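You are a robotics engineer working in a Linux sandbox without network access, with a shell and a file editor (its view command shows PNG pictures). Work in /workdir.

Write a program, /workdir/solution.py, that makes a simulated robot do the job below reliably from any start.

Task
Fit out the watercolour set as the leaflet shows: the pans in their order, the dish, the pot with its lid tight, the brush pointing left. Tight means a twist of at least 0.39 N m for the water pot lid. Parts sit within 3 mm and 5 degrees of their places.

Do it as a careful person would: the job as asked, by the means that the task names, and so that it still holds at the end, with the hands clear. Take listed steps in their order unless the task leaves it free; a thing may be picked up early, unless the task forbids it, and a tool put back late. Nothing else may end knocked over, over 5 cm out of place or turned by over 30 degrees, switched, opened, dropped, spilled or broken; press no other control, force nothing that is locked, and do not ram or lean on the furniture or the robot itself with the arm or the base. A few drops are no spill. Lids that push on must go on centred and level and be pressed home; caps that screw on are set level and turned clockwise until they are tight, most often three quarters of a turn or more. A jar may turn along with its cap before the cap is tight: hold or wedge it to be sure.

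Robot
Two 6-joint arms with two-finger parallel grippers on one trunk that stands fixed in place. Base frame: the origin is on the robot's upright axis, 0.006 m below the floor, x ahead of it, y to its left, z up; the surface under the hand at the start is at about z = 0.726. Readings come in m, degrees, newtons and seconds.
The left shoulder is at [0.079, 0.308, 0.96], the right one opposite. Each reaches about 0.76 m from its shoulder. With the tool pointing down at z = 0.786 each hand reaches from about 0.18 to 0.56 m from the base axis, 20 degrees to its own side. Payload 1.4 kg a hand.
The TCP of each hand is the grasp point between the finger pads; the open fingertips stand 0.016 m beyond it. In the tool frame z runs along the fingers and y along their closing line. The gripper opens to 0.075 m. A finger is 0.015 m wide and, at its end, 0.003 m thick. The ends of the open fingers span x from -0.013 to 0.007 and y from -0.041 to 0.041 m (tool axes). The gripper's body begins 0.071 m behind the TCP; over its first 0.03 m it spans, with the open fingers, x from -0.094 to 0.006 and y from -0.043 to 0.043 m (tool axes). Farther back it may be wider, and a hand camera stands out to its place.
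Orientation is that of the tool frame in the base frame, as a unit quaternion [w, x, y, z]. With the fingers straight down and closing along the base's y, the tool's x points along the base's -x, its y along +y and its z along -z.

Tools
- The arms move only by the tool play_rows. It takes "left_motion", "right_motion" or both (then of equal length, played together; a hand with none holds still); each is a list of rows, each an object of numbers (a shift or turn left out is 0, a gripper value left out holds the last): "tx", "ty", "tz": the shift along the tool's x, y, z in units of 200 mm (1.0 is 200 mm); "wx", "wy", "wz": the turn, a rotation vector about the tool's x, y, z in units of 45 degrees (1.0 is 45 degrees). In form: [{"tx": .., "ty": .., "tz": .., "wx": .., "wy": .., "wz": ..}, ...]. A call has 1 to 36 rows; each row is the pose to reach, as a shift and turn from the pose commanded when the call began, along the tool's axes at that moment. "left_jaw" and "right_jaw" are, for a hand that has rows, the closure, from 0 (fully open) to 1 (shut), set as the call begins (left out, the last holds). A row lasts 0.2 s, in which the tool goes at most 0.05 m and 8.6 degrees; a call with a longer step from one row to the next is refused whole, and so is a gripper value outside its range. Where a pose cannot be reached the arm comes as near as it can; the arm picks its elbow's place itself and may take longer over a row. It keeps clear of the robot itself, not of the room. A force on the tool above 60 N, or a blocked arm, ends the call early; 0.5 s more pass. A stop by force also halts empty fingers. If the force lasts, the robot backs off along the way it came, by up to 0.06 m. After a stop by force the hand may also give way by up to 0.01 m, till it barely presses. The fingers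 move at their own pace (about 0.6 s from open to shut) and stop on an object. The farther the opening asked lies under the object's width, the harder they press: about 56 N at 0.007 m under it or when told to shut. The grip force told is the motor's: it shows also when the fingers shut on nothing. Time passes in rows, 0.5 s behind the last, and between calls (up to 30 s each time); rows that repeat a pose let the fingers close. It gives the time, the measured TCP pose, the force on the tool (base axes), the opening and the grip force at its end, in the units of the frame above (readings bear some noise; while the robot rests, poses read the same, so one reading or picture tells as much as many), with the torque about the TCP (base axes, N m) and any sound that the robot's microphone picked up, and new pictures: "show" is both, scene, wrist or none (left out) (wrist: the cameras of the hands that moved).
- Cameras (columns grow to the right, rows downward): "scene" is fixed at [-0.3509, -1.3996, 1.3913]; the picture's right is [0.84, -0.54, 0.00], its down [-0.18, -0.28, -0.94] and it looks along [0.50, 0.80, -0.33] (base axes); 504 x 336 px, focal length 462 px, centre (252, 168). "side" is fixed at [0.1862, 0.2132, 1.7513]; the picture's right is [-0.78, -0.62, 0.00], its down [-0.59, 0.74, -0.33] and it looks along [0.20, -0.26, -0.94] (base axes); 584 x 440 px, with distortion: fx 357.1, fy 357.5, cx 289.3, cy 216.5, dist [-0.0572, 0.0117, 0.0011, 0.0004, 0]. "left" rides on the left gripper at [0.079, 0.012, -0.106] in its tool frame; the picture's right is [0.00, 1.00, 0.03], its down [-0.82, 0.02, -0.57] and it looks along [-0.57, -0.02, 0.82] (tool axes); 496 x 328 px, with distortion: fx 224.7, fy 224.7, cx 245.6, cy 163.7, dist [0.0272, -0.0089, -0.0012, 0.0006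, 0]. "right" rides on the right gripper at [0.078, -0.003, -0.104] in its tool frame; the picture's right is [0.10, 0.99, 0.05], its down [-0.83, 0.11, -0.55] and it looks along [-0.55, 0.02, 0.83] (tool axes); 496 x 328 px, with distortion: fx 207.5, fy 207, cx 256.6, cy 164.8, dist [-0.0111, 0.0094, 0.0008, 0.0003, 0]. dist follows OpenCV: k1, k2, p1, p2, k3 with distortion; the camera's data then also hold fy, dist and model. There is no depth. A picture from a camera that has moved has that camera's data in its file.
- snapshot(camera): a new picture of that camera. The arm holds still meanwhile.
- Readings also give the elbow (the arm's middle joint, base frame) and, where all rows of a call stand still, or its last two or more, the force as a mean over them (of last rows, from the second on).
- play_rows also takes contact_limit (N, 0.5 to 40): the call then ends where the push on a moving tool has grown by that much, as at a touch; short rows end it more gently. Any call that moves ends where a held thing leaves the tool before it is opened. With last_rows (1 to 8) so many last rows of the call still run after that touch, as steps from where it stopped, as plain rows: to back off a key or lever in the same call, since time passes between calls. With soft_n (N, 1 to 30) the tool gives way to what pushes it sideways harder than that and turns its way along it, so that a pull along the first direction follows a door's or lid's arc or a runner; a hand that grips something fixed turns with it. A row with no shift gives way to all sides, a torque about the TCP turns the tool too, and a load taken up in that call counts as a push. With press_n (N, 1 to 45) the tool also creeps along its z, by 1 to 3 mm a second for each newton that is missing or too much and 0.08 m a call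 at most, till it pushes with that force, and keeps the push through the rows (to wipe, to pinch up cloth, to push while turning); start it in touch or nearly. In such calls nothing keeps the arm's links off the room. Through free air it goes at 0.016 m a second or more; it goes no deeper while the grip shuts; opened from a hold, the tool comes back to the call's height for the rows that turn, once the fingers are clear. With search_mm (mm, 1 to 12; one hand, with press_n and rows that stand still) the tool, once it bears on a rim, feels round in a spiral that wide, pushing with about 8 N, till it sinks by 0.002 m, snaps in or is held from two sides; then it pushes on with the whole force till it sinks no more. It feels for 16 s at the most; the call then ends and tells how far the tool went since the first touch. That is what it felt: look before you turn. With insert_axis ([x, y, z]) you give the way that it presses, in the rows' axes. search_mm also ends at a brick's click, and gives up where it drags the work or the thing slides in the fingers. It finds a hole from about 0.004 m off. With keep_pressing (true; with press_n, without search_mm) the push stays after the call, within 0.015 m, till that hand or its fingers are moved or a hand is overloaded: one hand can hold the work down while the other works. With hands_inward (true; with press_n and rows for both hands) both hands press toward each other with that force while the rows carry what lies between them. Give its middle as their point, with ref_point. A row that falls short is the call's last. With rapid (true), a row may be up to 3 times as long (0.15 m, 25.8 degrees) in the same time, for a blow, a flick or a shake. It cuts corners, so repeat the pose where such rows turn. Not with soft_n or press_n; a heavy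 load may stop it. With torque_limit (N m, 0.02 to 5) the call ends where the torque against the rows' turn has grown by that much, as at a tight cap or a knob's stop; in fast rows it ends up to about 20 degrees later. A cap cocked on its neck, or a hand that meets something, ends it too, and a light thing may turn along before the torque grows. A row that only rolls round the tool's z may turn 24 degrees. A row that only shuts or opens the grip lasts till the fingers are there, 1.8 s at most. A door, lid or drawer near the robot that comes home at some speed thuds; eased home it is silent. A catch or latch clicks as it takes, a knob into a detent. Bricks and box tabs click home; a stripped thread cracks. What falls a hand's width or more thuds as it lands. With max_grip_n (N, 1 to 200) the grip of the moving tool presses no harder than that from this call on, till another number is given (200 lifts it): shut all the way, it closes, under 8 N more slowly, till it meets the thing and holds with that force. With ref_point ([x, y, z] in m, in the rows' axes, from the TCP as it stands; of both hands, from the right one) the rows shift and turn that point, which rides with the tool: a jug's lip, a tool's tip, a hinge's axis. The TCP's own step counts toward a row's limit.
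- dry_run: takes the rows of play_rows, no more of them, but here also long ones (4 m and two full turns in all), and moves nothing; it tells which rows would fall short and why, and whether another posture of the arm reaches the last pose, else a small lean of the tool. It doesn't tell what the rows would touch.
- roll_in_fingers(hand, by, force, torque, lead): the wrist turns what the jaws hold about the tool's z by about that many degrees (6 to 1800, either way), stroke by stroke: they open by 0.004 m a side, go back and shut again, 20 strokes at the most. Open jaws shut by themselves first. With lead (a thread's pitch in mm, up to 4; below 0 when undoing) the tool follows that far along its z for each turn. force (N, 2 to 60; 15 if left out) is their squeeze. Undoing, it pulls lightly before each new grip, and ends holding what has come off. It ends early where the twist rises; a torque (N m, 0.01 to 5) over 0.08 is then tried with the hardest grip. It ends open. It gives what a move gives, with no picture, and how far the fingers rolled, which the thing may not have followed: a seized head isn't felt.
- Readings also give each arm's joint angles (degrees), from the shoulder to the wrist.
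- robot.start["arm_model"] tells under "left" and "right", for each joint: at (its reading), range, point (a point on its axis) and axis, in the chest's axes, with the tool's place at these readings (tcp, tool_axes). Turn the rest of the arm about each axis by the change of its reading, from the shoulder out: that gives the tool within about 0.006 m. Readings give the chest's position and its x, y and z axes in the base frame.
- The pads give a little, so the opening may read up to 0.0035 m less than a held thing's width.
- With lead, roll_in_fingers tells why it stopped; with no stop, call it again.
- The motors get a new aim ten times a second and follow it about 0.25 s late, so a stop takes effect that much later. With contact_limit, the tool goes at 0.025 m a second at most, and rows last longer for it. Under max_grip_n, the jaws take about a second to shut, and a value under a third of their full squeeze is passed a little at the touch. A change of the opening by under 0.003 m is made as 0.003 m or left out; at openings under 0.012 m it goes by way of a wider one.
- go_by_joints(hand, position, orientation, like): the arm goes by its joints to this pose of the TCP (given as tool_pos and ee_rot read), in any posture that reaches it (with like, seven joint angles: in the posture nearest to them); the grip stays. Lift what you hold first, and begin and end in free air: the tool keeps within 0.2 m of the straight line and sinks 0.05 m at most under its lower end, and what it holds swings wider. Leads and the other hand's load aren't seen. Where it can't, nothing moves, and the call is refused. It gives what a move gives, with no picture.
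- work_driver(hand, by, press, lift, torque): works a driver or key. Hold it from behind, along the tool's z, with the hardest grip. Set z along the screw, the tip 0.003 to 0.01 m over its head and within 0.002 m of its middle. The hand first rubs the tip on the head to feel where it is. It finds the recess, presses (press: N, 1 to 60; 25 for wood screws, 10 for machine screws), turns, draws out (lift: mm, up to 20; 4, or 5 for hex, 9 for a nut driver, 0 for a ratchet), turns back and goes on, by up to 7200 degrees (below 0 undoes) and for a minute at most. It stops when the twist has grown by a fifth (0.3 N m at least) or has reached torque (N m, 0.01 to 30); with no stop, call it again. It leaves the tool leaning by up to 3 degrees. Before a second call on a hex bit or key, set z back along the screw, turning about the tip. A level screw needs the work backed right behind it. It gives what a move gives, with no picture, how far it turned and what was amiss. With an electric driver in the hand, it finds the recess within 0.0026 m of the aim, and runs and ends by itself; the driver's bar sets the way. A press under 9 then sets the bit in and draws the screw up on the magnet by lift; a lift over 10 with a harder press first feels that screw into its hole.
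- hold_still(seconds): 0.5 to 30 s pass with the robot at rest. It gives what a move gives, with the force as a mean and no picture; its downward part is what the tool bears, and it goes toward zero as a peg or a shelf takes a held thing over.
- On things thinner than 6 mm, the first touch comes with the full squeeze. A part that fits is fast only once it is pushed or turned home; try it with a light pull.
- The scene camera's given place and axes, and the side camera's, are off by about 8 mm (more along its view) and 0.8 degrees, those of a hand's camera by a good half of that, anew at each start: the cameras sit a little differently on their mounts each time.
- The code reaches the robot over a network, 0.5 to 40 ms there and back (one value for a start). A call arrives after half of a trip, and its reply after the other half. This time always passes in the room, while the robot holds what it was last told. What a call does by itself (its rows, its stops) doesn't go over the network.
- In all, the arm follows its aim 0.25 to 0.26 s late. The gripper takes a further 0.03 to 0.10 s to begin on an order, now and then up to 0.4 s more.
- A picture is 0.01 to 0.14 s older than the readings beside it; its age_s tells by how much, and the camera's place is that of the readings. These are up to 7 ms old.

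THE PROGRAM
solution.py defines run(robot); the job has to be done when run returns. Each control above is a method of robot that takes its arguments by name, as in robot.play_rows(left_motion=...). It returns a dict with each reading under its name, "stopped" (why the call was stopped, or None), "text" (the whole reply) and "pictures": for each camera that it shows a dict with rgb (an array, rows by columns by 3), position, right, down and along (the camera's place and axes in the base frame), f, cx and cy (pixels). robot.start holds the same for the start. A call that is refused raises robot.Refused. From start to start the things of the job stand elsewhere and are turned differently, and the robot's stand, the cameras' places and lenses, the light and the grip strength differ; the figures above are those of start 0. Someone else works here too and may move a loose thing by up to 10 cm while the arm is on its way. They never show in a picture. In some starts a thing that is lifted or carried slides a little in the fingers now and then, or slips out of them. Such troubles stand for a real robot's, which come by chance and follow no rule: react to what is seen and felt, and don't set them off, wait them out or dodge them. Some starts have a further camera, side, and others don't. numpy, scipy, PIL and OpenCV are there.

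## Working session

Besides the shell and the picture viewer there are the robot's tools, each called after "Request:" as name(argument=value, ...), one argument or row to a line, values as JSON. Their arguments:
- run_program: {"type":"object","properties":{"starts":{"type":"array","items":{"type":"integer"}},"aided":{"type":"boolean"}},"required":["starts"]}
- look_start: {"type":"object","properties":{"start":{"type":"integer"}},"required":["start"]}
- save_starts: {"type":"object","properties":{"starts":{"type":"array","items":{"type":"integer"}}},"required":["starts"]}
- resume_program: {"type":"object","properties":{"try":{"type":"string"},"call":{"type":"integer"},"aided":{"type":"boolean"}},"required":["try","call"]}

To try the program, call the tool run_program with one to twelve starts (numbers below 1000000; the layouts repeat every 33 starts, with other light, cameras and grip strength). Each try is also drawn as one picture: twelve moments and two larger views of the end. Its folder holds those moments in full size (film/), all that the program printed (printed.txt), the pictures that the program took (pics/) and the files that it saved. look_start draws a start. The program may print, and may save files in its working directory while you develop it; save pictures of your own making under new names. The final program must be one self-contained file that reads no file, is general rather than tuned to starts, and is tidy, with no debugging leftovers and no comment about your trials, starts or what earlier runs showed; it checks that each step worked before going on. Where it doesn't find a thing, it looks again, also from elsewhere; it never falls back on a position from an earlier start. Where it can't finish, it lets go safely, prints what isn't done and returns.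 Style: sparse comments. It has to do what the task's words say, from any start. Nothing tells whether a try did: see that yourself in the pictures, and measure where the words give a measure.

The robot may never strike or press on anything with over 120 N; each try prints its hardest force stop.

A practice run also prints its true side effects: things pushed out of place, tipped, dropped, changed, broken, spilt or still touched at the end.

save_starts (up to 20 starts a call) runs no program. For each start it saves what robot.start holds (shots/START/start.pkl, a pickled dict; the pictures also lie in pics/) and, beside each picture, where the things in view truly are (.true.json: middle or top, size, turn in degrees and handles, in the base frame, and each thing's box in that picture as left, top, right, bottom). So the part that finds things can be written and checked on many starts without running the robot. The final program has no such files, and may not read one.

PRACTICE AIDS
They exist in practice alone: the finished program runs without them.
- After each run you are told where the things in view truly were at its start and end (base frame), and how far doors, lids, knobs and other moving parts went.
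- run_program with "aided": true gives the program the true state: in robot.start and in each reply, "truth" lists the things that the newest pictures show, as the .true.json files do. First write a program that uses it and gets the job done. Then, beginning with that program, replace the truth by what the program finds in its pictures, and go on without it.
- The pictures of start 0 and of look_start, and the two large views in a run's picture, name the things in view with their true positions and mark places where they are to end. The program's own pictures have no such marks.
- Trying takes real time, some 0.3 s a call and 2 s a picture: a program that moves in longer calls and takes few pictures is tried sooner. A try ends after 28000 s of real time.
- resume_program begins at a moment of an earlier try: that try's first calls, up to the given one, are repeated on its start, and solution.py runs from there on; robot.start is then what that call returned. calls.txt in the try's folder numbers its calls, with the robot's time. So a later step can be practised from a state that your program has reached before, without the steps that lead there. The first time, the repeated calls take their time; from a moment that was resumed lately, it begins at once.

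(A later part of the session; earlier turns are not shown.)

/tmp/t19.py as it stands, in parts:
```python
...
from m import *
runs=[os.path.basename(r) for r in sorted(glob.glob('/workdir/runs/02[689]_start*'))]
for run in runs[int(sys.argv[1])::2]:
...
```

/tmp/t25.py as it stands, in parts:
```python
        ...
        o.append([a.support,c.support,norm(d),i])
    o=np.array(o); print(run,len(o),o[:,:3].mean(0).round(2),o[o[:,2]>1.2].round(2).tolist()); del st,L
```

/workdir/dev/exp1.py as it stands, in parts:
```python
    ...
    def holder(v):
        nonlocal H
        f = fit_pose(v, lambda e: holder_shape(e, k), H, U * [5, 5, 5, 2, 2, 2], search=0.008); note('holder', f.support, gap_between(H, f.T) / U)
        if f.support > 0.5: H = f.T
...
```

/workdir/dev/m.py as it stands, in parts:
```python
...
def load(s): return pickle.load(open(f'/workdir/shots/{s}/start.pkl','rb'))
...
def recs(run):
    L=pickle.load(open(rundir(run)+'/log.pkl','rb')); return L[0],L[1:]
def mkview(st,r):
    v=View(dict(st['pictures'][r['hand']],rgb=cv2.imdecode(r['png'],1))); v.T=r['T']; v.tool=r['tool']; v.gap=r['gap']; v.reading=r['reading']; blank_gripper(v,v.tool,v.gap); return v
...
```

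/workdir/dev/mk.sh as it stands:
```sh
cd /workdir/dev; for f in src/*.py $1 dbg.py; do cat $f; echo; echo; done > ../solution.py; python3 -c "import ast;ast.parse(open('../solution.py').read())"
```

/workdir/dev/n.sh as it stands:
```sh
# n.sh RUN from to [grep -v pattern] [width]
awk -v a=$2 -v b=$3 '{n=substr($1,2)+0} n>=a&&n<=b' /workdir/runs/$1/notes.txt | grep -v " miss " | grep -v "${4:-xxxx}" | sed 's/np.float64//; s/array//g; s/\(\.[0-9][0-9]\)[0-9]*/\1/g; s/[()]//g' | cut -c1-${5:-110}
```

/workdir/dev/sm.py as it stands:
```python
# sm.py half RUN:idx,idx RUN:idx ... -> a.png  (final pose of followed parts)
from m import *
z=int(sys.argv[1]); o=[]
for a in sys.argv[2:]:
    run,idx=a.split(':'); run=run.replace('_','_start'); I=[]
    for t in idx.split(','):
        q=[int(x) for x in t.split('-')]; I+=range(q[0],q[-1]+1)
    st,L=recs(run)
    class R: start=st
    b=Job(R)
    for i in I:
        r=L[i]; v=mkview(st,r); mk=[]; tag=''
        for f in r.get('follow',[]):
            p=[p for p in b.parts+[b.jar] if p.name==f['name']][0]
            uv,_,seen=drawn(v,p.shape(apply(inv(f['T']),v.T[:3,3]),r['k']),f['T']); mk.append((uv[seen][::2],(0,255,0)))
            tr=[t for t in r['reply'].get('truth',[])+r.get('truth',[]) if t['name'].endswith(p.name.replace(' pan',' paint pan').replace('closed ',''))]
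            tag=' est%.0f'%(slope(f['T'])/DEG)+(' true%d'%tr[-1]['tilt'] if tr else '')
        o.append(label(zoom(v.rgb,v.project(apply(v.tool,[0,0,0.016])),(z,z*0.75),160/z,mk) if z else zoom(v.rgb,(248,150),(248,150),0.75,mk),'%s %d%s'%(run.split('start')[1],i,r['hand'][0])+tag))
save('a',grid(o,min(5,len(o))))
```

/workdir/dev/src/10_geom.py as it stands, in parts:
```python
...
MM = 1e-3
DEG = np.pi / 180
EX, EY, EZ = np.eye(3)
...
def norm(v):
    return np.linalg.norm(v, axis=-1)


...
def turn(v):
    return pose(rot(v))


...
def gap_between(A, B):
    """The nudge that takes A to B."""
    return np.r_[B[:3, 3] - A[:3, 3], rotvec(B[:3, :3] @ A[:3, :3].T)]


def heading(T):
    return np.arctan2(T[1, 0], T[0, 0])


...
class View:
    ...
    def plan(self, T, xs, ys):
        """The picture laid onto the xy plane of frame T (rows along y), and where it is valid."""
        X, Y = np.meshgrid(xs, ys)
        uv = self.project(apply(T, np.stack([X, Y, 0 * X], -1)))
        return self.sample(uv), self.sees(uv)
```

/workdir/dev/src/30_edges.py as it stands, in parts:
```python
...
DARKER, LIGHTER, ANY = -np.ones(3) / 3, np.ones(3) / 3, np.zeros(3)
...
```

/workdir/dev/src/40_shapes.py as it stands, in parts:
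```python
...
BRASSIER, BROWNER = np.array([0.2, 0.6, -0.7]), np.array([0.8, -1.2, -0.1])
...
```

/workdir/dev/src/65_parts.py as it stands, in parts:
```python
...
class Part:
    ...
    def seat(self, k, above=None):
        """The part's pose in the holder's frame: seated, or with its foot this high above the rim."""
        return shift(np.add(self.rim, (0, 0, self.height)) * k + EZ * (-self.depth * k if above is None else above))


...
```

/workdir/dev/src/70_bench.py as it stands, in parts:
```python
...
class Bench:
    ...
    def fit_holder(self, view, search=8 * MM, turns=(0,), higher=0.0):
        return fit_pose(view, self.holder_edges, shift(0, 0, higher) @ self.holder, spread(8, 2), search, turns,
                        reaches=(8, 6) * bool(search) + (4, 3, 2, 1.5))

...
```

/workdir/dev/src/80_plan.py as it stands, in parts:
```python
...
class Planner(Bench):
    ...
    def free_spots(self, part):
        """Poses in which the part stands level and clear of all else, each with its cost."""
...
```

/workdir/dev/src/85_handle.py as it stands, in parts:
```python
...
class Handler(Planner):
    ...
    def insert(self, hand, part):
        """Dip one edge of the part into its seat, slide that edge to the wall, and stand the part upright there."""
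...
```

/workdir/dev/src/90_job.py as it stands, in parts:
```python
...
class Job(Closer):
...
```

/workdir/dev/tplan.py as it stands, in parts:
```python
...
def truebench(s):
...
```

```bash
cd /workdir/dev; for f in ../runs/*/log.pkl; do d=$(dirname $f); n=$(grep -c " holder " $d/notes.txt 2>/dev/null); [ "${n:-0}" -gt 15 ] && echo -n "$(basename $d):$n "; done; echo; export OMP_NUM_THREADS=1 OPENBLAS_NUM_THREADS=1; sed -i 's/o=np.array(o); print/o=np.array(o).reshape(-1,4); print/' /tmp/t25.py; python3 /tmp/t25.py 020_start{10,2,6} 025_start5 2>&1| cut -c1-260 | tail -5 & python3 /tmp/t25.py 018_start{0,1,3} 027_start5 2>&1| cut -c1-260 | tail -5; wait; cat src/80_plan.py
```

```text
007_start8:20 008_start41:20 008_start74:20 017_start0:26 017_start1:24 017_start3:31 017_start6:37 018_start0:19 018_start1:40 018_start3:25 018_start6:26 
Traceback (most recent call last):
  File "/tmp/t25.py", line 6, in <module>
    st,L=recs(run); k=next(x['k'] for x in L if 'k' in x); txt=open(rundir(run)+'/notes.txt').read()
                      ~~~~^^^^^^^^^^^^^^^^^^^^^^^^^^^^^^^
StopIteration
Traceback (most recent call last):
  File "/tmp/t25.py", line 6, in <module>
    st,L=recs(run); k=next(x['k'] for x in L if 'k' in x); txt=open(rundir(run)+'/notes.txt').read()
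                      ~~~~^^^^^^^^^^^^^^^^^^^^^^^^^^^^^^^
StopIteration
# ---------------------------------------------------------------- choosing grips

HAND_OVER = 1.5  # what it costs to put a part down on the way and take it anew


class Planner(Bench):
    def effort(self, hand, tool, opening, boxes, care):
        """How awkward it is to work with the tool in this pose; infinite if it can't be done."""
        room = hand.room(tool, opening)
        if room < -0.5 * DEG:
            return np.inf
        body = hand.body(opening)
        boxes = [box for box in boxes if norm(box[0][:3, 3] - tool[:3, 3]) < norm(box[1]) + 0.24]
        free = clearance(apply(tool, body), boxes, 0.05 * norm((body - TIP) * [1, 0, 1]))
        if free < -5 * MM:
            return np.inf
        sight = np.arccos(unit(tool[:3, :3] @ (hand.mount[:3, 3] - TIP))[2])
        hidden = clearance(apply(tool, np.linspace(hand.mount[:3, 3], TIP, 12)[:-3]), boxes) < 5 * MM
        cramped = room < (2 + 3 * care) * DEG or free < -1.5 * MM
        return (max(1 - room / (14 * DEG), 0) ** 2 + 0.4 * max(1 - free / (1.5 * MM), 0) ** 2
                + (care * max(sight - 50 * DEG, 0) / (20 * DEG)) ** 2 + 3 * hidden + 6 * cramped)

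    def easiest(self, hand, part, grip, T, care=0.5):
        """The least effort, and the tool pose for it, with which the hand holds the part at T."""
        boxes = self.boxes(part, *hand.carried)
        opening = grip.opening if care < 1 else grip.width + 4 * MM
        tools = [T @ S @ grip.T for S in part.turns()]
        return min(((self.effort(hand, tool, opening, boxes, care), tool) for tool in tools), key=lambda e: e[0])

    def target(self, part):
        """Where the part is let go over its seat."""
        return self.holder @ part.seat(self.k, -part.sunk(self.k))

    def free_spots(self, part):
        """Poses in which the part stands level and clear of all else, each with its cost."""
        boxes = self.boxes(part)[2:]
        radius = norm(part.half) * self.k if part.period else part.half[0] * self.k
        for x, y in itertools.product(np.arange(-0.275, 0.1, 0.03), np.arange(-0.27, 0.34, 0.03)):
            p = apply(self.board, (x, y, 0))
            p[2] = self.ground(p) + part.height * self.k
            free = clearance(p - EZ * (part.height - 10) * self.k, boxes) - radius
            if abs(self.on_board(p)) > radius + 0.012 and free > 0.018 and p[0] > 0.25:
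                yield shift(p), 0.3 * max(1 - free / 0.05, 0)

    def stopover(self, part, holds):
        """The cheapest spot to stand the part on that suits all these pairs of hand and grip."""
        def handy(spot):
            return spot[1] + sum(20 * (norm(spot[0][:2, 3] - hand.chain.base[:2]) - 0.36
                                       - 0.2 * np.sin(slope(grip.T))) ** 2 for hand, grip in holds)

        best = np.inf, None
        for n, (spot, cost) in enumerate(sorted(self.free_spots(part), key=handy)):
            if n >= 8 and best[1] is not None:
                break
            for yaw in np.arange(0, part.period or 0.1, 22.5 * DEG):
                total, T = cost, spot @ turn(EZ * yaw)
                for hand, grip in holds:
                    total += self.easiest(hand, part, grip, T)[0] if total < best[0] else 0
                best = min(best, (total, T), key=lambda b: b[0])
        return best

    def ways_home(self, part):
        """All pairs of hand and grip, and what it costs to seat the part with each, or to turn a fallen one up."""
        holds = [(hand, grip) for hand in self.hands for grip in part.grips(self.k)]
        if part is not part.upright:
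            return holds, np.array([norm(part.T[:3, 3] - hand.chain.base) if grip.neat else np.inf for hand, grip in holds])
        return holds, np.array([self.easiest(hand, part, grip, self.target(part), 1)[0] + grip.cost / 2
                                if grip.neat else np.inf for hand, grip in holds])

    def plan(self, part):
        """Hand, grip and tool pose for taking the part, and a spot to stand it on if it can't go straight home."""
        holds, put = self.ways_home(part)
        takes = [self.easiest(hand, part, grip, part.T) for hand, grip in holds]
        take = np.array([takes[i][0] + grip.cost / 2 + 0.4 * part.failed_holds.count(i) for i, (_, grip) in enumerate(holds)])
        i = np.argmin(take + put)
        best = take[i] + put[i], i, None
        for i, j in itertools.product(np.argsort(take)[:3], np.argsort(put)[:3]):
            if take[i] + put[j] + HAND_OVER < best[0] - (0.6 if best[2] is not None else 0):
                cost, spot = self.stopover(part, [holds[i], holds[j]])
                best = min(best, (take[i] + put[j] + HAND_OVER + cost / 2, i, spot), key=lambda b: b[0])
        cost, i, spot = best
        if cost == np.inf:
            raise Trouble("no way to bring the %s to its place" % part.name)
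        note('plan', part.name, cost, take[i], put[i], put.min(), holds[i][0].name, 'pitch', 180 - slope(holds[i][1].T) / DEG, 'width', holds[i][1].width * 1000, spot is not None and spot[:3, 3] * 1000)
        part.last_hold = i
        return *holds[i], takes[i][1], spot
```

```bash
cd /workdir/dev; cat > /tmp/t25.py <<'E'
import sys; sys.path.insert(0,'/workdir/dev')
from m import *
import m
new=m.BROWNER.copy()
for run in sys.argv[1:]:
    st,L=recs(run); k=next(x['k'] for x in L if 'k' in x); H=next(x for x in L if 'follow' in x)['follow'][0]['holder']
    class R: start=st
    b=Job(R); b.k=k; o=[]
    for i,r in enumerate(L[:42]):
        c=[f for f in r['fits'] if f[1]>0.68 and len(f[0])>200 and norm(f[2][:3,3]-H[:3,3])<0.06]
        if not c: continue
        v=mkview(st,r); b.holder=max(c,key=lambda f:f[1])[2]; F=[]
        for c in (DARKER,new):
            m.BROWNER[:]=c; F.append(b.fit_holder(v,12*MM))
        a,c=F; d=gap_between(a.T,c.T)/U
        if a.support>0.6: o.append([a.support,c.support,norm(d[:3]),norm(d[3:]),i])
    o=np.array(o).reshape(-1,5); print(run,len(o),o[:,:4].mean(0).round(2),o[(o[:,2]>1.2)|(o[:,1]<o[:,0]-.08)].round(2).tolist()); del st,L
E
export OMP_NUM_THREADS=1 OPENBLAS_NUM_THREADS=1; python3 /tmp/t25.py 024_start{1,13,14,15,16} | cut -c1-200 & python3 /tmp/t25.py 024_start{17,2,3,4,6} | cut -c1-200; wait
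```

```text
024_start17 26 [0.94 0.97 0.19 0.05] [[0.92, 0.97, 1.23, 0.29, 7.0]]
024_start2 29 [0.93 0.96 0.31 0.07] [[0.9, 0.91, 2.03, 0.22, 2.0], [0.97, 0.96, 1.42, 0.19, 11.0]]
024_start3 24 [0.94 0.96 0.15 0.04] []
024_start4 24 [0.91 0.95 0.44 0.1 ] [[0.92, 0.96, 2.51, 0.27, 1.0], [0.89, 0.92, 2.49, 0.52, 2.0], [0.77, 0.9, 1.63, 0.49, 19.0]]
024_start6 22 [0.94 0.96 0.15 0.04] []
024_start1 25 [0.96 0.98 0.22 0.05] [[0.9, 0.93, 1.43, 0.31, 3.0], [0.89, 0.95, 1.46, 0.38, 18.0]]
024_start13 28 [0.92 0.96 0.36 0.07] [[0.8, 0.86, 1.77, 0.19, 3.0], [0.78, 0.98, 2.84, 0.51, 10.0], [0.75, 0.85, 1.92, 0.44, 18.0]]
024_start14 26 [0.94 0.97 0.37 0.08] [[0.79, 0.96, 1.26, 0.26, 8.0], [0.85, 0.93, 1.39, 0.32, 30.0], [0.88, 0.89, 1.39, 0.21, 32.0], [0.82, 0.9, 2.09, 0.47, 33.0]]
024_start15 28 [0.96 0.97 0.14 0.04] []
024_start16 26 [0.91 0.95 0.26 0.07] [[0.82, 0.91, 1.93, 0.28, 9.0], [0.73, 0.85, 2.14, 0.8, 33.0]]
```

```bash
cd /workdir/dev; cat tplan.py | cut -c1-220; ls ../shots | tr '\n' ' '
```

```text
from m import *
import m,time
def truebench(s):
    class R: start=load(s)
    b=Planner(R); T=truth(s); b.k=k=scale_of(s)*MM
    t=T['watercolour work board']; b.board=pose(rot(EZ*(t['yaw']+90)*DEG),(*t['centre'][:2],t['foot_top_z'][0]+8.8*k))
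    t=T['walnut paint holder']; b.holder=pose(rot(EZ*t['yaw']*DEG),np.array(t['centre'])+EZ*3.7*k)
    for i,p in enumerate(b.parts):
        t=T[{'dish':'mixing dish','pot':'water pot','lid':'water pot lid','brush':'red paint brush'}.get(p.name) or p.paint+' paint pan']
        p.T=pose(rot(EZ*t['yaw']*DEG),np.array(t['centre'])+EZ*t['size'][2]/2*(p is not b.brush))
        if i<8: p.rim=pocket_middle(i)
    return b
if __name__=='__main__':
  for s in range(int(sys.argv[1]),int(sys.argv[2])):
    b=truebench(s); t0=time.time(); out=[]
    def nt(*a): out.append('%s%d%s:%.1f%s'%(a[6][0],round(a[8]),'n' if 20<a[10]<30 else '',a[2],'>' if a[11] is not False else ' '))
    m.note=nt
    for p in b.parts:
        try:
            for _ in range(3):
                h,g,tool,spot=b.plan(p)
                if spot is None: break
                p.T=spot
        except Trouble: out.append('FAIL-%s '%p.name)
        p.T=b.holder@p.seat(b.k)
    print(s,''.join(out),'%.0fs'%(time.time()-t0),flush=True)
0 1 10 11 12 13 14 15 16 17 18 19 2 3 4 5 6 7 8 9 
```

```bash
cd /workdir/dev; cat > /tmp/t26.py <<'E'
import sys; sys.path.insert(0,'/workdir/dev')
from tplan import *
for s in range(int(sys.argv[1]),20,2):
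    b=truebench(s); out=[]
    def nt(*a): out.append('%s%d:%.1f%s'%(a[6][0],round(a[8]),a[2],'>' if a[11] is not False else ' '))
    m.note=nt
    for p in b.parts[:-1]: p.T=b.holder@p.seat(b.k)
    p=b.brush; T0=p.T; n=len(list(b.free_spots(p)))
    for flip in (0,1):
        p.T=T0@turn(EZ*np.pi*flip)
        try:
            for _ in range(3):
                h,g,tool,spot=b.plan(p)
                if spot is None: break
                p.T=spot
        except Trouble: out.append('FAIL ')
        out.append('| ')
    print(s,(b.holder[:2,3]*1000).round(),round(heading(b.holder)/DEG),'brush',(T0[:2,3]*1000).round(),round(heading(T0)/DEG),'spots',n,''.join(out),flush=True)
E
export OMP_NUM_THREADS=1 OPENBLAS_NUM_THREADS=1; python3 /tmp/t26.py 0 > /tmp/o0 2>&1 & python3 /tmp/t26.py 1 >/tmp/o1 2>&1; wait; cat /tmp/o0 /tmp/o1 | sort -n | cut -c1-150
```

```text
0 [452. -96.] -30 brush [ 638. -337.] 85 spots 21 r10:0.0 | r10:0.0 | 
1 [ 335. -125.] -88 brush [ 547. -384.] -100 spots 9 r10:0.2 | r10:0.2 | 
2 [ 442. -150.] 168 brush [ 628. -366.] 78 spots 18 r10:0.2 | r10:0.2 | 
3 [447. -86.] -180 brush [ 594. -312.] -104 spots 16 r10:0.2 | r10:0.2 | 
4 [432. -92.] 81 brush [ 593. -323.] 88 spots 6 r10:0.0 | r10:0.0 | 
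5 [466. 124.] -82 brush [621. -50.] 97 spots 10 r0:0.3 | r10:0.2 | 
6 [497. -59.] -168 brush [ 714. -291.] 101 spots 14 r10:0.3 | r0:0.4 | 
7 [390.  -5.] 160 brush [ 664. -238.] -83 spots 11 r0:0.1 | r0:0.1 | 
8 [ 404. -146.] 178 brush [ 583. -322.] -91 spots 3 r10:0.2 | r10:0.2 | 
9 [510. -80.] 71 brush [ 589. -284.] 77 spots 32 r10:0.0 | r10:0.0 | 
10 [541.  49.] 16 brush [ 713. -201.] -81 spots 24 r30:2.0 | r30:1.8 | 
11 [524.  96.] -97 brush [ 642. -105.] 91 spots 42 r0:0.3 | r10:0.2 | 
12 [437. -14.] 171 brush [ 606. -189.] -99 spots 20 r10:0.2 | r0:0.4 | 
13 [ 375. -161.] -12 brush [ 571. -380.] 83 spots 8 r10:0.0 | r10:0.0 | 
14 [429.  32.] -98 brush [ 663. -180.] -92 spots 10 r10:0.2 | r0:0.3 | 
15 [461.  58.] -86 brush [ 623. -139.] 96 spots 6 r10:0.2 | r10:0.2 | 
16 [405.  43.] -18 brush [ 639. -129.] -81 spots 11 r10:0.0 | r10:0.0 | 
17 [ 458. -148.] 30 brush [ 633. -336.] 86 spots 23 r10:0.0 | r10:0.0 | 
18 [452.  18.] -5 brush [ 572. -235.] -101 spots 14 r10:0.1 | r10:0.0 | 
19 [454.  66.] -3 brush [ 656. -126.] 95 spots 11 r10:0.1 | r10:0.1 | 
```

```bash
cd /workdir/dev; cat exp10.py | head -5; sh mk.sh exp10.py; wc -l ../solution.py
```

```text
2440 ../solution.py
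```

Request:
run_program(
  starts=[35,43,48,41,47,50,51,52,37,46,42,49],
  aided=true,
)

```text
start 35: the simulator could not run this start; take another

start 43: the simulator could not run this start; take another

start 48: the simulator could not run this start; take another

start 41: the simulator could not run this start; take another

start 47: the simulator could not run this start; take another

start 50: the simulator could not run this start; take another

start 51: the simulator could not run this start; take another

start 52: the simulator could not run this start; take another

start 37: the simulator could not run this start; take another

start 46: the simulator could not run this start; take another

start 42: the simulator could not run this start; take another

start 49: the simulator could not run this start; take another
```

```bash
cd /workdir; ls -dt runs/* | head -3; ls runs | grep -c "^030"; ls -la $(ls -dt runs/* | head -1) | head; df -h /workdir | tail -1; python3 -c "
import importlib.util as u; s=u.spec_from_file_location('s','/workdir/solution.py'); m=u.module_from_spec(s); s.loader.exec_module(m); print('imports ok')"
```

```text
runs/030_start52
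runs/030_start48
runs/030_start46
12
total 188
drwxr-xr-x   4 agent agent   4096 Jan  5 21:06 .
drwxr-xr-x 138 agent agent   4096 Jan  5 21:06 ..
drwxr-xr-x   2 agent agent  36864 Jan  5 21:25 .link
drwxr-xr-x   2 agent agent  20480 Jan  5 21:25 pics
-rw-r--r--   1 agent agent      0 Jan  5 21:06 printed.txt
-rw-r--r--   1 agent agent 120326 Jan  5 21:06 solution.py
/dev/vda        252G  3.9G   78G   5% /
imports ok
```

```bash
cd /workdir; for d in runs/030_*; do echo -n "$(basename $d):$(ls $d/pics | grep -c png):$(date -r $d/pics +%T) "; done; echo; free -m; ps aux --sort=-rss | head -5 | cut -c1-160
```

```text
030_start35:243:21:25:10 030_start37:246:21:25:09 030_start41:237:21:25:15 030_start42:193:21:25:14 030_start43:219:21:25:13 030_start46:218:21:25:03 030_start47:281:21:25:07 030_start48:247:21:25:11 030_start49:272:21:25:15 030_start50:220:21:25:13 030_start51:298:21:25:10 030_start52:215:21:25:11 
               total        used        free      shared  buff/cache   available
Mem:            3983         353        3512          13         358        3629
Swap:              0           0           0
USER       PID %CPU %MEM    VSZ   RSS TTY      STAT START   TIME COMMAND
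root         1  0.9  0.3  64868 12980 ?        S<Ll 20:52   0:20 /process_api --firecracker-init --addr 0.0.0.0:2024 --max-ws-buffer-size 32768 --block-local-co
agent     2520  0.0  0.1   5756  4728 ?        Ss   20:54   0:00 bash /dev/fd/3
agent     3242  0.0  0.1   7112  4212 ?        R    21:27   0:00 ps aux --sort=-rss
```

Request:
run_program(
  starts=[68,76,81,74,80,83],
  aided=true,
)

```text
start 68: the program ran to its end; ended at 1860 s after 1355 calls; force stops 0; side effects: none; picture: runs/031_start68/film.png
truly, at the start (base frame, m): walnut paint holder middle [0.442, -0.15, 0.754], turned 168.0 degrees; yellow paint pan middle [0.622, 0.227, 0.74], turned -169.0 degrees; orange paint pan middle [0.514, 0.249, 0.735], turned -52.0 degrees; red paint pan middle [0.567, 0.12, 0.744], turned -14.0 degrees; purple paint pan middle [0.673, 0.094, 0.744], turned 90.0 degrees; blue paint pan middle [0.693, 0.044, 0.744], turned 134.0 degrees; green paint pan middle [0.528, 0.074, 0.744], turned 161.0 degrees; brown paint pan middle [0.626, 0.121, 0.744], turned 159.0 degrees; black paint pan middle [0.583, 0.048, 0.744], turned 170.0 degrees; mixing dish middle [0.389, -0.326, 0.742], turned 179.0 degrees; water pot middle [0.409, -0.401, 0.761], turned -54.0 degrees; red paint brush middle [0.628, -0.366, 0.752], turned 78.0 degrees; water pot lid middle [0.52, -0.362, 0.743], turned -36.0 degrees; watercolour work board middle [0.577, -0.124, 0.74], turned -102.0 degrees
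truly, at the end (base frame, m): walnut paint holder middle [0.442, -0.147, 0.754], turned 168.0 degrees; yellow paint pan middle [0.539, -0.22, 0.766], turned 168.0 degrees; orange paint pan middle [0.508, -0.213, 0.764], turned -12.0 degrees; red paint pan middle [0.477, -0.206, 0.762], turned -12.0 degrees; purple paint pan middle [0.446, -0.199, 0.76], turned -12.0 degrees; blue paint pan middle [0.416, -0.193, 0.758], turned 168.0 degrees; green paint pan middle [0.385, -0.186, 0.756], turned 168.0 degrees; brown paint pan middle [0.354, -0.18, 0.754], turned 168.0 degrees; black paint pan middle [0.323, -0.173, 0.752], turned 168.0 degrees; mixing dish middle [0.496, -0.141, 0.764], turned 95.0 degrees; water pot middle [0.394, -0.119, 0.765], turned -3.0 degrees; red paint brush middle [0.438, -0.077, 0.77], turned 168.0 degrees; water pot lid middle [0.393, -0.119, 0.786], turned 107.0 degrees; small blue t-shirt middle [0.554, -0.6, 0.763], its own corners (two of the hem, then the upper outer ends) [[0.487, -0.585, 0.73], [0.542, -0.596, 0.73], [0.563, -0.698, 0.73], [0.514, -0.508, 0.734]], the middle of its top edge [0.643, -0.624, 0.73], 21% lying open
The set is fitted out.

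start 76: the program ran to its end; ended at 2015 s after 1503 calls; force stops 0; side effects: none; picture: runs/031_start76/film.png
truly, at the start (base frame, m): walnut paint holder middle [0.541, 0.048, 0.742], turned 16.0 degrees; yellow paint pan middle [0.522, 0.272, 0.731], turned -102.0 degrees; orange paint pan middle [0.379, 0.393, 0.722], turned 139.0 degrees; red paint pan middle [0.577, 0.301, 0.731], turned -115.0 degrees; purple paint pan middle [0.37, 0.158, 0.722], turned -18.0 degrees; blue paint pan middle [0.61, 0.201, 0.731], turned -17.0 degrees; green paint pan middle [0.444, 0.275, 0.731], turned -5.0 degrees; brown paint pan middle [0.63, 0.272, 0.731], turned 128.0 degrees; black paint pan middle [0.541, 0.179, 0.731], turned -29.0 degrees; mixing dish middle [0.53, -0.233, 0.733], turned -30.0 degrees; water pot middle [0.533, -0.308, 0.749], turned 172.0 degrees; red paint brush middle [0.713, -0.201, 0.74], turned -81.0 degrees; water pot lid middle [0.622, -0.266, 0.731], turned -5.0 degrees; small blue t-shirt middle [0.72, -0.44, 0.75], its own corners (two of the hem, then the upper outer ends) [[0.653, -0.449, 0.717], [0.709, -0.441, 0.716], [0.764, -0.528, 0.716], [0.651, -0.368, 0.721]], the middle of its top edge [0.812, -0.432, 0.717], 21% lying open
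truly, at the end (base frame, m): walnut paint holder middle [0.547, 0.052, 0.742], turned 16.0 degrees; yellow paint pan middle [0.423, 0.071, 0.747], turned -164.0 degrees; orange paint pan middle [0.455, 0.08, 0.747], turned -164.0 degrees; red paint pan middle [0.486, 0.089, 0.747], turned -164.0 degrees; purple paint pan middle [0.517, 0.098, 0.747], turned 16.0 degrees; blue paint pan middle [0.548, 0.107, 0.747], turned 16.0 degrees; green paint pan middle [0.58, 0.115, 0.747], turned 16.0 degrees; brown paint pan middle [0.612, 0.124, 0.747], turned -164.0 degrees; black paint pan middle [0.643, 0.133, 0.747], turned 16.0 degrees; mixing dish middle [0.499, 0.021, 0.749], turned 3.0 degrees; water pot middle [0.604, 0.05, 0.757], turned -2.0 degrees; red paint brush middle [0.585, -0.01, 0.76], turned 16.0 degrees; water pot lid middle [0.604, 0.05, 0.778], turned -14.0 degrees
The set is fitted out.

start 81: the program ran to its end; ended at 1627 s after 1122 calls; force stops 0; side effects: none; picture: runs/031_start81/film.png
truly, at the start (base frame, m): walnut paint holder middle [0.461, 0.058, 0.746], turned -86.0 degrees; yellow paint pan middle [0.452, 0.396, 0.735], turned -66.0 degrees; orange paint pan middle [0.314, 0.428, 0.726], turned 162.0 degrees; red paint pan middle [0.36, 0.223, 0.735], turned 102.0 degrees; purple paint pan middle [0.45, 0.263, 0.735], turned 73.0 degrees; blue paint pan middle [0.464, 0.334, 0.735], turned -90.0 degrees; green paint pan middle [0.567, 0.255, 0.735], turned 76.0 degrees; brown paint pan middle [0.559, 0.315, 0.735], turned 66.0 degrees; black paint pan middle [0.373, 0.286, 0.735], turned -8.0 degrees; mixing dish middle [0.405, -0.176, 0.737], turned 83.0 degrees; water pot middle [0.311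, -0.229, 0.744], turned 140.0 degrees; red paint brush middle [0.623, -0.139, 0.743], turned 96.0 degrees; water pot lid middle [0.582, -0.185, 0.734], turned -147.0 degrees; watercolour work board middle [0.498, 0.08, 0.731], turned -84.0 degrees
truly, at the end (base frame, m): walnut paint holder middle [0.324, 0.125, 0.743], turned -82.0 degrees; yellow paint pan middle [0.359, 0.244, 0.751], turned 98.0 degrees; orange paint pan middle [0.363, 0.212, 0.751], turned 98.0 degrees; red paint pan middle [0.368, 0.18, 0.751], turned 98.0 degrees; purple paint pan middle [0.372, 0.148, 0.751], turned -82.0 degrees; blue paint pan middle [0.376, 0.116, 0.752], turned 98.0 degrees; green paint pan middle [0.381, 0.083, 0.752], turned -82.0 degrees; brown paint pan middle [0.385, 0.051, 0.752], turned -82.0 degrees; black paint pan middle [0.389, 0.019, 0.752], turned -82.0 degrees; mixing dish middle [0.299, 0.176, 0.748], turned -148.0 degrees; water pot middle [0.314, 0.068, 0.757], turned 59.0 degrees; red paint brush middle [0.257, 0.095, 0.756], turned -83.0 degrees; water pot lid middle [0.312, 0.068, 0.778], turned 131.0 degrees; small blue t-shirt middle [0.621, -0.38, 0.753], its own corners (two of the hem, then the upper outer ends) [[0.553, -0.386, 0.721], [0.609, -0.38, 0.72], [0.66, -0.47, 0.72], [0.555, -0.304, 0.725]], the middle of its top edge [0.713, -0.376, 0.721], 21% lying open
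The set is fitted out.

start 74: the program ran to its end; ended at 1565 s after 1183 calls; force stops 0; side effects: none; picture: runs/031_start74/film.png
truly, at the start (base frame, m): walnut paint holder middle [0.404, -0.146, 0.753], turned 178.0 degrees; yellow paint pan middle [0.421, 0.217, 0.743], turned 13.0 degrees; orange paint pan middle [0.385, 0.166, 0.743], turned -84.0 degrees; red paint pan middle [0.491, 0.237, 0.743], turned -61.0 degrees; purple paint pan middle [0.487, 0.151, 0.743], turned 79.0 degrees; blue paint pan middle [0.566, 0.104, 0.743], turned 68.0 degrees; green paint pan middle [0.375, 0.065, 0.743], turned 57.0 degrees; brown paint pan middle [0.469, 0.103, 0.743], turned 59.0 degrees; black paint pan middle [0.57, 0.17, 0.743], turned 73.0 degrees; mixing dish middle [0.385, -0.308, 0.744], turned -127.0 degrees; water pot middle [0.35, -0.38, 0.76], turned -59.0 degrees; red paint brush middle [0.583, -0.322, 0.751], turned -91.0 degrees; water pot lid middle [0.457, -0.344, 0.742], turned 60.0 degrees; watercolour work board middle [0.483, -0.086, 0.738], turned -91.0 degrees; watercolour leaflet middle [0.737, -0.161, 0.854], turned -93.0 degrees
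truly, at the end (base frame, m): walnut paint holder middle [0.406, -0.146, 0.753], turned 179.0 degrees; yellow paint pan middle [0.52, -0.201, 0.759], turned 179.0 degrees; orange paint pan middle [0.487, -0.2, 0.759], turned 179.0 degrees; red paint pan middle [0.454, -0.199, 0.759], turned 179.0 degrees; purple paint pan middle [0.421, -0.199, 0.759], turned 179.0 degrees; blue paint pan middle [0.388, -0.198, 0.759], turned 179.0 degrees; green paint pan middle [0.355, -0.198, 0.759], turned -1.0 degrees; brown paint pan middle [0.322, -0.197, 0.759], turned 179.0 degrees; black paint pan middle [0.289, -0.196, 0.759], turned -1.0 degrees; mixing dish middle [0.462, -0.13, 0.76], turned 165.0 degrees; water pot middle [0.351, -0.127, 0.768], turned 170.0 degrees; red paint brush middle [0.388, -0.075, 0.771], turned 178.0 degrees; water pot lid middle [0.351, -0.127, 0.79], turned 96.0 degrees; small blue t-shirt middle [0.541, -0.56, 0.761], its own corners (two of the hem, then the upper outer ends) [[0.473, -0.555, 0.728], [0.529, -0.559, 0.728], [0.565, -0.656, 0.727], [0.488, -0.475, 0.732]], the middle of its top edge [0.633, -0.571, 0.728], 21% lying open
The set is fitted out.

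start 80: the program ran to its end; ended at 1662 s after 1093 calls; force stops 0; side effects: none; picture: runs/031_start80/film.png
truly, at the start (base frame, m): walnut paint holder middle [0.429, 0.032, 0.744], turned -98.0 degrees; yellow paint pan middle [0.474, 0.223, 0.734], turned 36.0 degrees; orange paint pan middle [0.631, 0.203, 0.734], turned 158.0 degrees; red paint pan middle [0.572, 0.215, 0.734], turned -12.0 degrees; purple paint pan middle [0.569, 0.287, 0.734], turned -28.0 degrees; blue paint pan middle [0.641, 0.282, 0.734], turned 22.0 degrees; green paint pan middle [0.561, 0.368, 0.734], turned -106.0 degrees; brown paint pan middle [0.354, 0.256, 0.726], turned 137.0 degrees; black paint pan middle [0.465, 0.358, 0.734], turned 166.0 degrees; mixing dish middle [0.455, -0.201, 0.736], turned -166.0 degrees; water pot middle [0.465, -0.285, 0.752], turned 177.0 degrees; red paint brush middle [0.663, -0.18, 0.743], turned -92.0 degrees; water pot lid middle [0.538, -0.204, 0.734], turned 44.0 degrees; watercolour work board middle [0.569, 0.05, 0.73], turned -92.0 degrees
truly, at the end (base frame, m): walnut paint holder middle [0.425, 0.025, 0.744], turned -100.0 degrees; yellow paint pan middle [0.492, 0.127, 0.753], turned -100.0 degrees; orange paint pan middle [0.487, 0.095, 0.753], turned 80.0 degrees; red paint pan middle [0.482, 0.064, 0.753], turned -100.0 degrees; purple paint pan middle [0.477, 0.033, 0.752], turned -99.0 degrees; blue paint pan middle [0.471, 0.001, 0.752], turned -100.0 degrees; green paint pan middle [0.466, -0.031, 0.752], turned 81.0 degrees; brown paint pan middle [0.461, -0.061, 0.751], turned 80.0 degrees; black paint pan middle [0.456, -0.093, 0.751], turned 80.0 degrees; mixing dish middle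 [0.416, 0.08, 0.749], turned -131.0 degrees; water pot middle [0.399, -0.025, 0.756], turned 58.0 degrees; red paint brush middle [0.353, 0.017, 0.756], turned -100.0 degrees; water pot lid middle [0.397, -0.024, 0.777], turned -97.0 degrees; small blue t-shirt middle [0.63, -0.422, 0.753], its own corners (two of the hem, then the upper outer ends) [[0.562, -0.419, 0.72], [0.619, -0.421, 0.72], [0.657, -0.517, 0.72], [0.575, -0.339, 0.724]], the middle of its top edge [0.722, -0.43, 0.72], 21% lying open
The set is fitted out.

start 83: the program ran to its end; ended at 2493 s after 1690 calls; force stops 0; side effects: none; picture: runs/031_start83/film.png
truly, at the start (base frame, m): walnut paint holder middle [0.458, -0.148, 0.751], turned 30.0 degrees; yellow paint pan middle [0.599, 0.22, 0.738], turned -106.0 degrees; orange paint pan middle [0.342, 0.209, 0.732], turned 143.0 degrees; red paint pan middle [0.467, 0.117, 0.741], turned 131.0 degrees; purple paint pan middle [0.384, 0.035, 0.732], turned -131.0 degrees; blue paint pan middle [0.633, 0.046, 0.741], turned 132.0 degrees; green paint pan middle [0.577, 0.101, 0.741], turned 78.0 degrees; brown paint pan middle [0.639, 0.128, 0.741], turned -95.0 degrees; black paint pan middle [0.535, 0.055, 0.741], turned 101.0 degrees; mixing dish middle [0.444, -0.358, 0.742], turned 143.0 degrees; water pot middle [0.456, -0.473, 0.749], turned -125.0 degrees; red paint brush middle [0.633, -0.336, 0.749], turned 86.0 degrees; water pot lid middle [0.513, -0.396, 0.74], turned 157.0 degrees; watercolour work board middle [0.552, -0.111, 0.737], turned -94.0 degrees
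truly, at the end (base frame, m): walnut paint holder middle [0.482, -0.119, 0.751], turned 31.0 degrees; yellow paint pan middle [0.365, -0.134, 0.755], turned -149.0 degrees; orange paint pan middle [0.392, -0.118, 0.755], turned 31.0 degrees; red paint pan middle [0.417, -0.102, 0.755], turned 31.0 degrees; purple paint pan middle [0.444, -0.086, 0.755], turned -149.0 degrees; blue paint pan middle [0.47, -0.07, 0.755], turned -149.0 degrees; green paint pan middle [0.496, -0.054, 0.755], turned 31.0 degrees; brown paint pan middle [0.522, -0.038, 0.755], turned -149.0 degrees; black paint pan middle [0.548, -0.022, 0.755], turned -149.0 degrees; mixing dish middle [0.447, -0.159, 0.757], turned 172.0 degrees; water pot middle [0.534, -0.107, 0.764], turned -122.0 degrees; red paint brush middle [0.532, -0.165, 0.767], turned 31.0 degrees; water pot lid middle [0.534, -0.107, 0.785], turned -6.0 degrees; small blue t-shirt middle [0.593, -0.586, 0.76], its own corners (two of the hem, then the upper outer ends) [[0.526, -0.58, 0.727], [0.582, -0.584, 0.727], [0.616, -0.681, 0.727], [0.542, -0.5, 0.731]], the middle of its top edge [0.685, -0.598, 0.727], 21% lying open
The set is fitted out.
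```

```bash
cd /workdir/dev; cat tr2.sh; sh tr2.sh 031 68 76 81 74 80 83 2>&1 | cut -c1-600; cat > /tmp/t27.py <<'E'
import sys; sys.path.insert(0,'/workdir/dev')
from m import *
for run in sys.argv[1:]:
    st,L=recs(run); last=None; o=[]
    for i,r in enumerate(L):
        t=next((t for t in r['reply'].get('truth',[]) if 'holder' in t['name']),None)
        if t:
            c=np.array(t['centre'][:2])*1000
            if last is None: last=c
            if norm(c-last)>5: o.append('#%d %s %s'%(i,r.get('follow',[{'name':''}])[0]['name'][:6],(c-last).round().astype(int))); last=c
    print(run,*o); del st,L
E
python3 /tmp/t27.py 031_start81 031_start83
```

```text
r=$1; shift; for s in "$@"; do echo -n "== $s "; grep -E "TROUBLE|DROP|Traceback" ../runs/${r}_start$s/notes.txt | sed 's/TROUBLE //; s/ isn.t where it was/ UNSEEN/; s/the //; s/ to its place//; s/ to bring//; s/fallen /f./; s/ pan//; s/stopped in row.*held/held/' | grep -v "test drop" | cut -c1-44 | tr '\n' ';' | cut -c1-900; echo; done
== 68 #188 dish doesn't go in;#283 brush UNSEEN;

== 76 #121 brown doesn't go in;#249 closed pot doesn't go in;#274 closed pot doesn't go in;

== 81 #67 purple UNSEEN;#204 holder UNSEEN;#228 right hand: held thing left the tool; t;

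== 74 #93 blue UNSEEN;#211 brush UNSEEN;

== 80 #84 red doesn't go in;#146 brown doesn't go in;#171 black isn't in its pocket;

== 83 #82 purple UNSEEN;#110 purple doesn't go in;#125 blue UNSEEN;#155 green UNSEEN;#176 brown UNSEEN;#204 brown doesn't go in;#225 brown doesn't go in;#231 black UNSEEN;#249 black isn't in its pocket;#266 dish UNSEEN;#377 red isn't in its pocket;

031_start81 #88 purple [ 1 -5] #204 brush [-139   70]
031_start83 #104 purple [10  7] #105 purple [15  7] #124 purple [1 6] #154 blue p [1 6] #260 brown  [-5  3]
```

```bash
cd /workdir/dev; sh n.sh 031_start81 190 232 "miss\|stage\|sink\| AT " 150 | grep -v "^#[0-9]* brush 0\.[6-9]" | head -50; python3 sm.py 0 031_81:198,199,203,204
```

```text
#190 ST twist Mz 0.53 F [1.3, 0.3, -2.9] [-1.8, 1.0, 2.0] -0.45 lag 3.12 pot -76.0, 23 rel 72 call 809
#191 ST twist Mz 0.56 F [5.6, 0.0, -0.6] [-0.7, -0.6, 1.8] -0.42 lag 3.12 pot -76.0, 24 rel 69 call 815
#192 ST twist Mz 0.76 F [8.6, 0.7, -0.4] [-2.4, -0.4, 0.9] -0.59 lag 3.34 pot -76.0, 24 rel 67 call 817
#193 ST twist Mz 1.08 F [8.7, 0.5, 1.0] [-3.5, -0.5, 1.7] -0.79 lag 5.23 pot -77.0, 24 rel 68 call 821
#194 closed pot 0.79 0.76 68 [-0.12 -0.07 0.12 -0. -0. 0. ] loose 0.07 3
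#194 entry [-0.63 0.78 -0. ] 0 [ 0.16 -0.16]
#195 closed pot 0.89 0.82 75 [-0.01 0.25 -0.11 0. 0. -0. ] loose 0.01 1.24
#195 holder 0.98 0.96 371 [ 0.22 -3.43 0.05 -0.37 0.7 -0.27]
#195 stands closed pot 0.30 0.27 -0.48
#196 closed pot 0.88 0.80 75 [-0.07 -0.13 0.48 0. 0. -0. ] loose 0 4.75e-06
#196 holder 0.98 0.97 355 [ 0.41 -0.37 -0.96 -0.08 -0.18 -0.07]
#197 closed pot 0.83 0.70 71 [-0.08 -0.16 0.6 0. 0. -0. ] loose 0.00 0.86
#197 holder 0.98 0.96 339 [ 0.74 0.61 -0.27 -0.04 -0.02 0.14]
#197 TRY closed pot [-0.63 0.78 -0. ] off [-0.63 -0.19 0.06]
#198 closed pot 0.91 0.88 73 [-0.32 -0.62 1.25 0. 0. -0. ] loose 0.00 1.17
#198 holder 0.98 0.97 344 [-2.97 2.37 -0.8 0.42 0.19 0.21]
#198 DONE True
#199 holder 0.97 0.96 379 [-1.33 1.75 -0.29 0.29 -0.14 0.14]
#199 closed pot 0.88 0.78 75 [ 0.62 -0.4 -0.56 0. 0. 0. ] loose 0.03 1.74
#199 HOME closed pot 0.73 0.56 0.00 [ 0.44 0.6 -0.55]
#199 plan brush 0.21 0.11 0.10 0.00 right pitch 10 width 11.4 False
#201 reach 17 [ 1.91 -0.56 -0.33 0.3 -0.14 0.32]
#202 reach 0 [ 0.01 -0.18 0.31 0.13 -0.28 -0.03]
#202 gap 10.7 11.4
#203 entry [0. 0. 0.] 0 [0.]
#204 holder 0.09 0.04 33 [ -4.46 -11.13 21.59 -1.39 0.03 4.38]
#204 TROUBLE the holder isn't where it was
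#210 entry [0. 0. 0.] 0.49 [0.09]
#211 holder 0.80 0.72 262 [-0.42 2.63 0.69 0.38 0.61 -0.01]
#212 holder 0.68 0.62 188 [-0.35 0.02 0.31 0.01 0.07 0.08]
#213 holder 0.68 0.63 190 [ 2.17 -0.69 0.95 0.15 -0.54 -0.29]
#214 holder 0.67 0.62 188 [ 0.94 -0.15 -0.53 -0.17 0.39 -0.11]
#215 holder 0.67 0.62 187 [ 0.55 -0.24 0.66 0.2 -0.49 -0.15]
#216 holder 0.65 0.61 183 [ 0.01 0.19 -0.3 -0.1 0.25 -0.03]
#216 TRY brush [0. 0. 0.] off [ 2.11 -6.47 0.51]
#216 DONE False
#217 holder 0.75 0.70 229 [ 4.03 0.62 2.25 0.21 -0.22 -1.09]
#218 holder 0.70 0.65 197 [-2.79 0.66 -2.09 -0.25 -0.03 0.33]
#219 holder 0.64 0.58 178 [ 0.51 -0.35 0.48 0.01 0.13 0.04]
#220 holder 0.68 0.62 189 [-0.01 -0.02 0.21 -0.02 -0.01 -0.05]
#221 holder 0.64 0.57 177 [-0.4 -0.23 -0. 0.07 0.1 -0.02]
#222 holder 0.68 0.62 190 [-0.41 0.28 -0.45 -0.04 0.01 0.06]
#222 TRY brush [0. 0. 0.] off [-1.35 3.24 -0.65]
#223 holder 0.68 0.61 170 [-1.01 0.1 -0.45 0.1 -0.19 0.22]
#223 DONE False
#224 holder 0.71 0.68 213 [-3.4 0.97 -0. -0.13 0.11 0.39]
#225 holder 0.69 0.64 194 [ 0.39 -0.22 -1.63 -0.02 0. 0.02]
#226 holder 0.67 0.62 185 [-0.58 0.02 0.07 0.19 -0.23 0.08]
#226 TRY brush [0. 0. 0.] off [ 1.13 -0.07 0.77]
#227 holder 0.64 0.59 172 [-0.57 -0.47 -0.88 -0.22 -0. -0.07]
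```

View /workdir/dev/a.png

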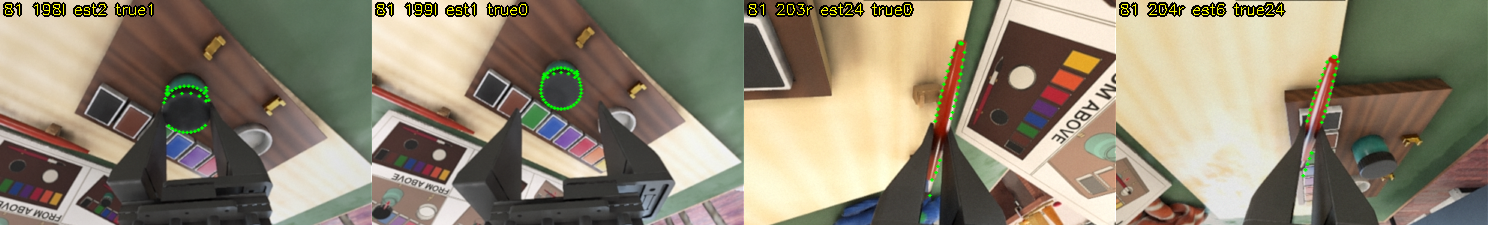

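```bash
cd /workdir/dev; sed -i 's/02\[689\]_start/031_start/' /tmp/t19.py; sed -i 's/19.8\*k/19.5*k/' /tmp/t19.py; (python3 /tmp/t19.py 0; python3 /tmp/t19.py 1) 2>&1 | cut -c1-150;  sh n.sh 031_start81 200 232 "miss\|stage\|sink\| AT \|holder" 110 | grep "brush 0" | awk '{print $1,$3,$4,$5,$(NF-1),$NF}' | tr '\n' ';'; echo; cat > /tmp/t28.py <<'E'
import sys; sys.path.insert(0,'/workdir/dev')
from m import *
for f in sorted(glob.glob('/tmp/sv/brush_0*.pkl')):
    st,i0,L,k,txt=pickle.load(open(f,'rb')); o=[]
    lo={int(i):(float(a),float(b)) for i,a,b in re.findall(r'#(\d+) brush .* loose (\S+) (\S+)',txt)}
    for i,r in enumerate(L,i0):
        t=next((t for t in r['reply'].get('truth',[]) if 'brush' in t['name']),None)
        if t and 'follow' in r and r['follow'][0]['name']=='brush' and r['gap']<0.013 and i in lo:
            o.append([abs(np.arcsin(r['follow'][0]['T'][2,0])/DEG),t['tilt'],np.degrees(np.arcsin(max(np.diff(t['foot_top_z'])[0]-0.011,0)/0.185)),*lo[i]])
    o=np.array(o)
    if len(o) and (np.abs(o[:,0]-o[:,2]).max()>4 or o[:,3].max()>0.1): print(f[14:-4],len(o),'max est-true %.0f'%np.abs(o[:,0]-o[:,2]).max(),'true',o[:,2].round().astype(int)[:9],'loose',o[np.argsort(-o[:,3])[:3],3:].round(2).tolist())
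E
python3 /tmp/t28.py
```

```text
31 68 168 r 0.72 -0.8/-0.8 H-2.1/-1.0 H-3.0/-1.0 H-1.6/-1.0 H-1.9/-1.0 H-2.8/-1.0 H-1.4/-1.0
31 76 17 l 0.77 1.2/0.0 H1.7/-0.7 H0.4/-0.7 H0.4/-0.7
31 81 -80 l 0.09 -1.4/-2.7 -0.1/-1.8 0.6/0.4 H0.9/0.4 H0.5/0.4
31 74 179 r 0.60 2.9/3.0 -0.5/-0.0 H-1.8/-1.0 H-0.5/-1.0 H-0.7/-1.0
31 80 -99 r 0.65 -0.3/0.9 H-1.8/1.0 H0.4/0.9 H-0.2/0.9
31 83 29 r 0.82 0.9/0.7 H0.8/1.2 H0.7/1.2 H0.4/0.3
#200 0.73 0.67 79 0 0;#201 0.78 0.74 84 0 1.48e-06;#202 0.82 0.80 87 0 2.09e-06;#203 0.71 0.64 66 0.00 0.29;#204 0.69 0.63 60 0.03 3.85;#210 0.83 0.80 70 0 3.42e-06;#211 0.72 0.65 60 0.00 0.35;#212 0.77 0.72 67 0 4e-06;#213 0.78 0.73 68 0 3.72e-06;#214 0.77 0.72 67 0 4.27e-06;#215 0.80 0.76 70 0 4.27e-06;#216 0.80 0.76 70 0 4.09e-06;#217 0.79 0.75 69 0.03 1.34;#218 0.83 0.80 74 0.01 5.22;#219 0.80 0.77 73 0.01 5.48;#220 0.84 0.81 75 0.01 5.74;#221 0.84 0.81 75 0.00 6.12;#222 0.83 0.81 76 0.04 5.82;#223 0.83 0.80 74 0.00 6.3;#224 0.83 0.81 76 0.06 5.39;#225 0.78 0.74 70 0.02 6.38;#226 0.85 0.84 79 0.01 5.85;#227 0.80 0.77 74 0.05 8.07;#228 0.87 0.86 80 0.06 9.36;
026_start15 7 max est-true 1 true [0 2 1 2 1 1 1] loose [[0.12, 24.2], [0.0, 0.0], [0.0, 0.0]]
028_start0 4 max est-true 1 true [1 2 1 1] loose [[0.15, 10.6], [0.05, 10.6], [0.0, 0.47]]
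028_start4 6 max est-true 0 true [0 1 1 1 1 1] loose [[0.1, 5.21], [0.08, 5.06], [0.08, 4.33]]
028_start8 5 max est-true 2 true [0 2 2 2 1] loose [[0.12, 13.8], [0.03, 0.32], [0.02, 0.42]]
029_start35 39 max est-true 4 true [1 5 5 4 5 5 5 5 4] loose [[0.12, 32.2], [0.12, 33.6], [0.09, 32.9]]
029_start39 6 max est-true 4 true [0 4 4 4 4 3] loose [[0.05, 31.3], [0.04, 32.3], [0.03, 34.3]]
029_start8 7 max est-true 20 true [ 0  1 11 13 13 13 11] loose [[0.22, 22.4], [0.05, 9.99], [0.04, 1.45]]
029_start9 7 max est-true 0 true [0 1 0 0 0 0 1] loose [[0.1, 9.8], [0.08, 10.3], [0.07, 8.96]]
031_start74 9 max est-true 11 true [0 1 1 8 8 1 1 1 1] loose [[0.2, 13.1], [0.04, 11.8], [0.03, 11.5]]
031_start81 28 max est-true 18 true [ 0 18 19 16 10  9  9  9  9] loose [[0.08, 9.22], [0.07, 5.39], [0.06, 9.36]]
```

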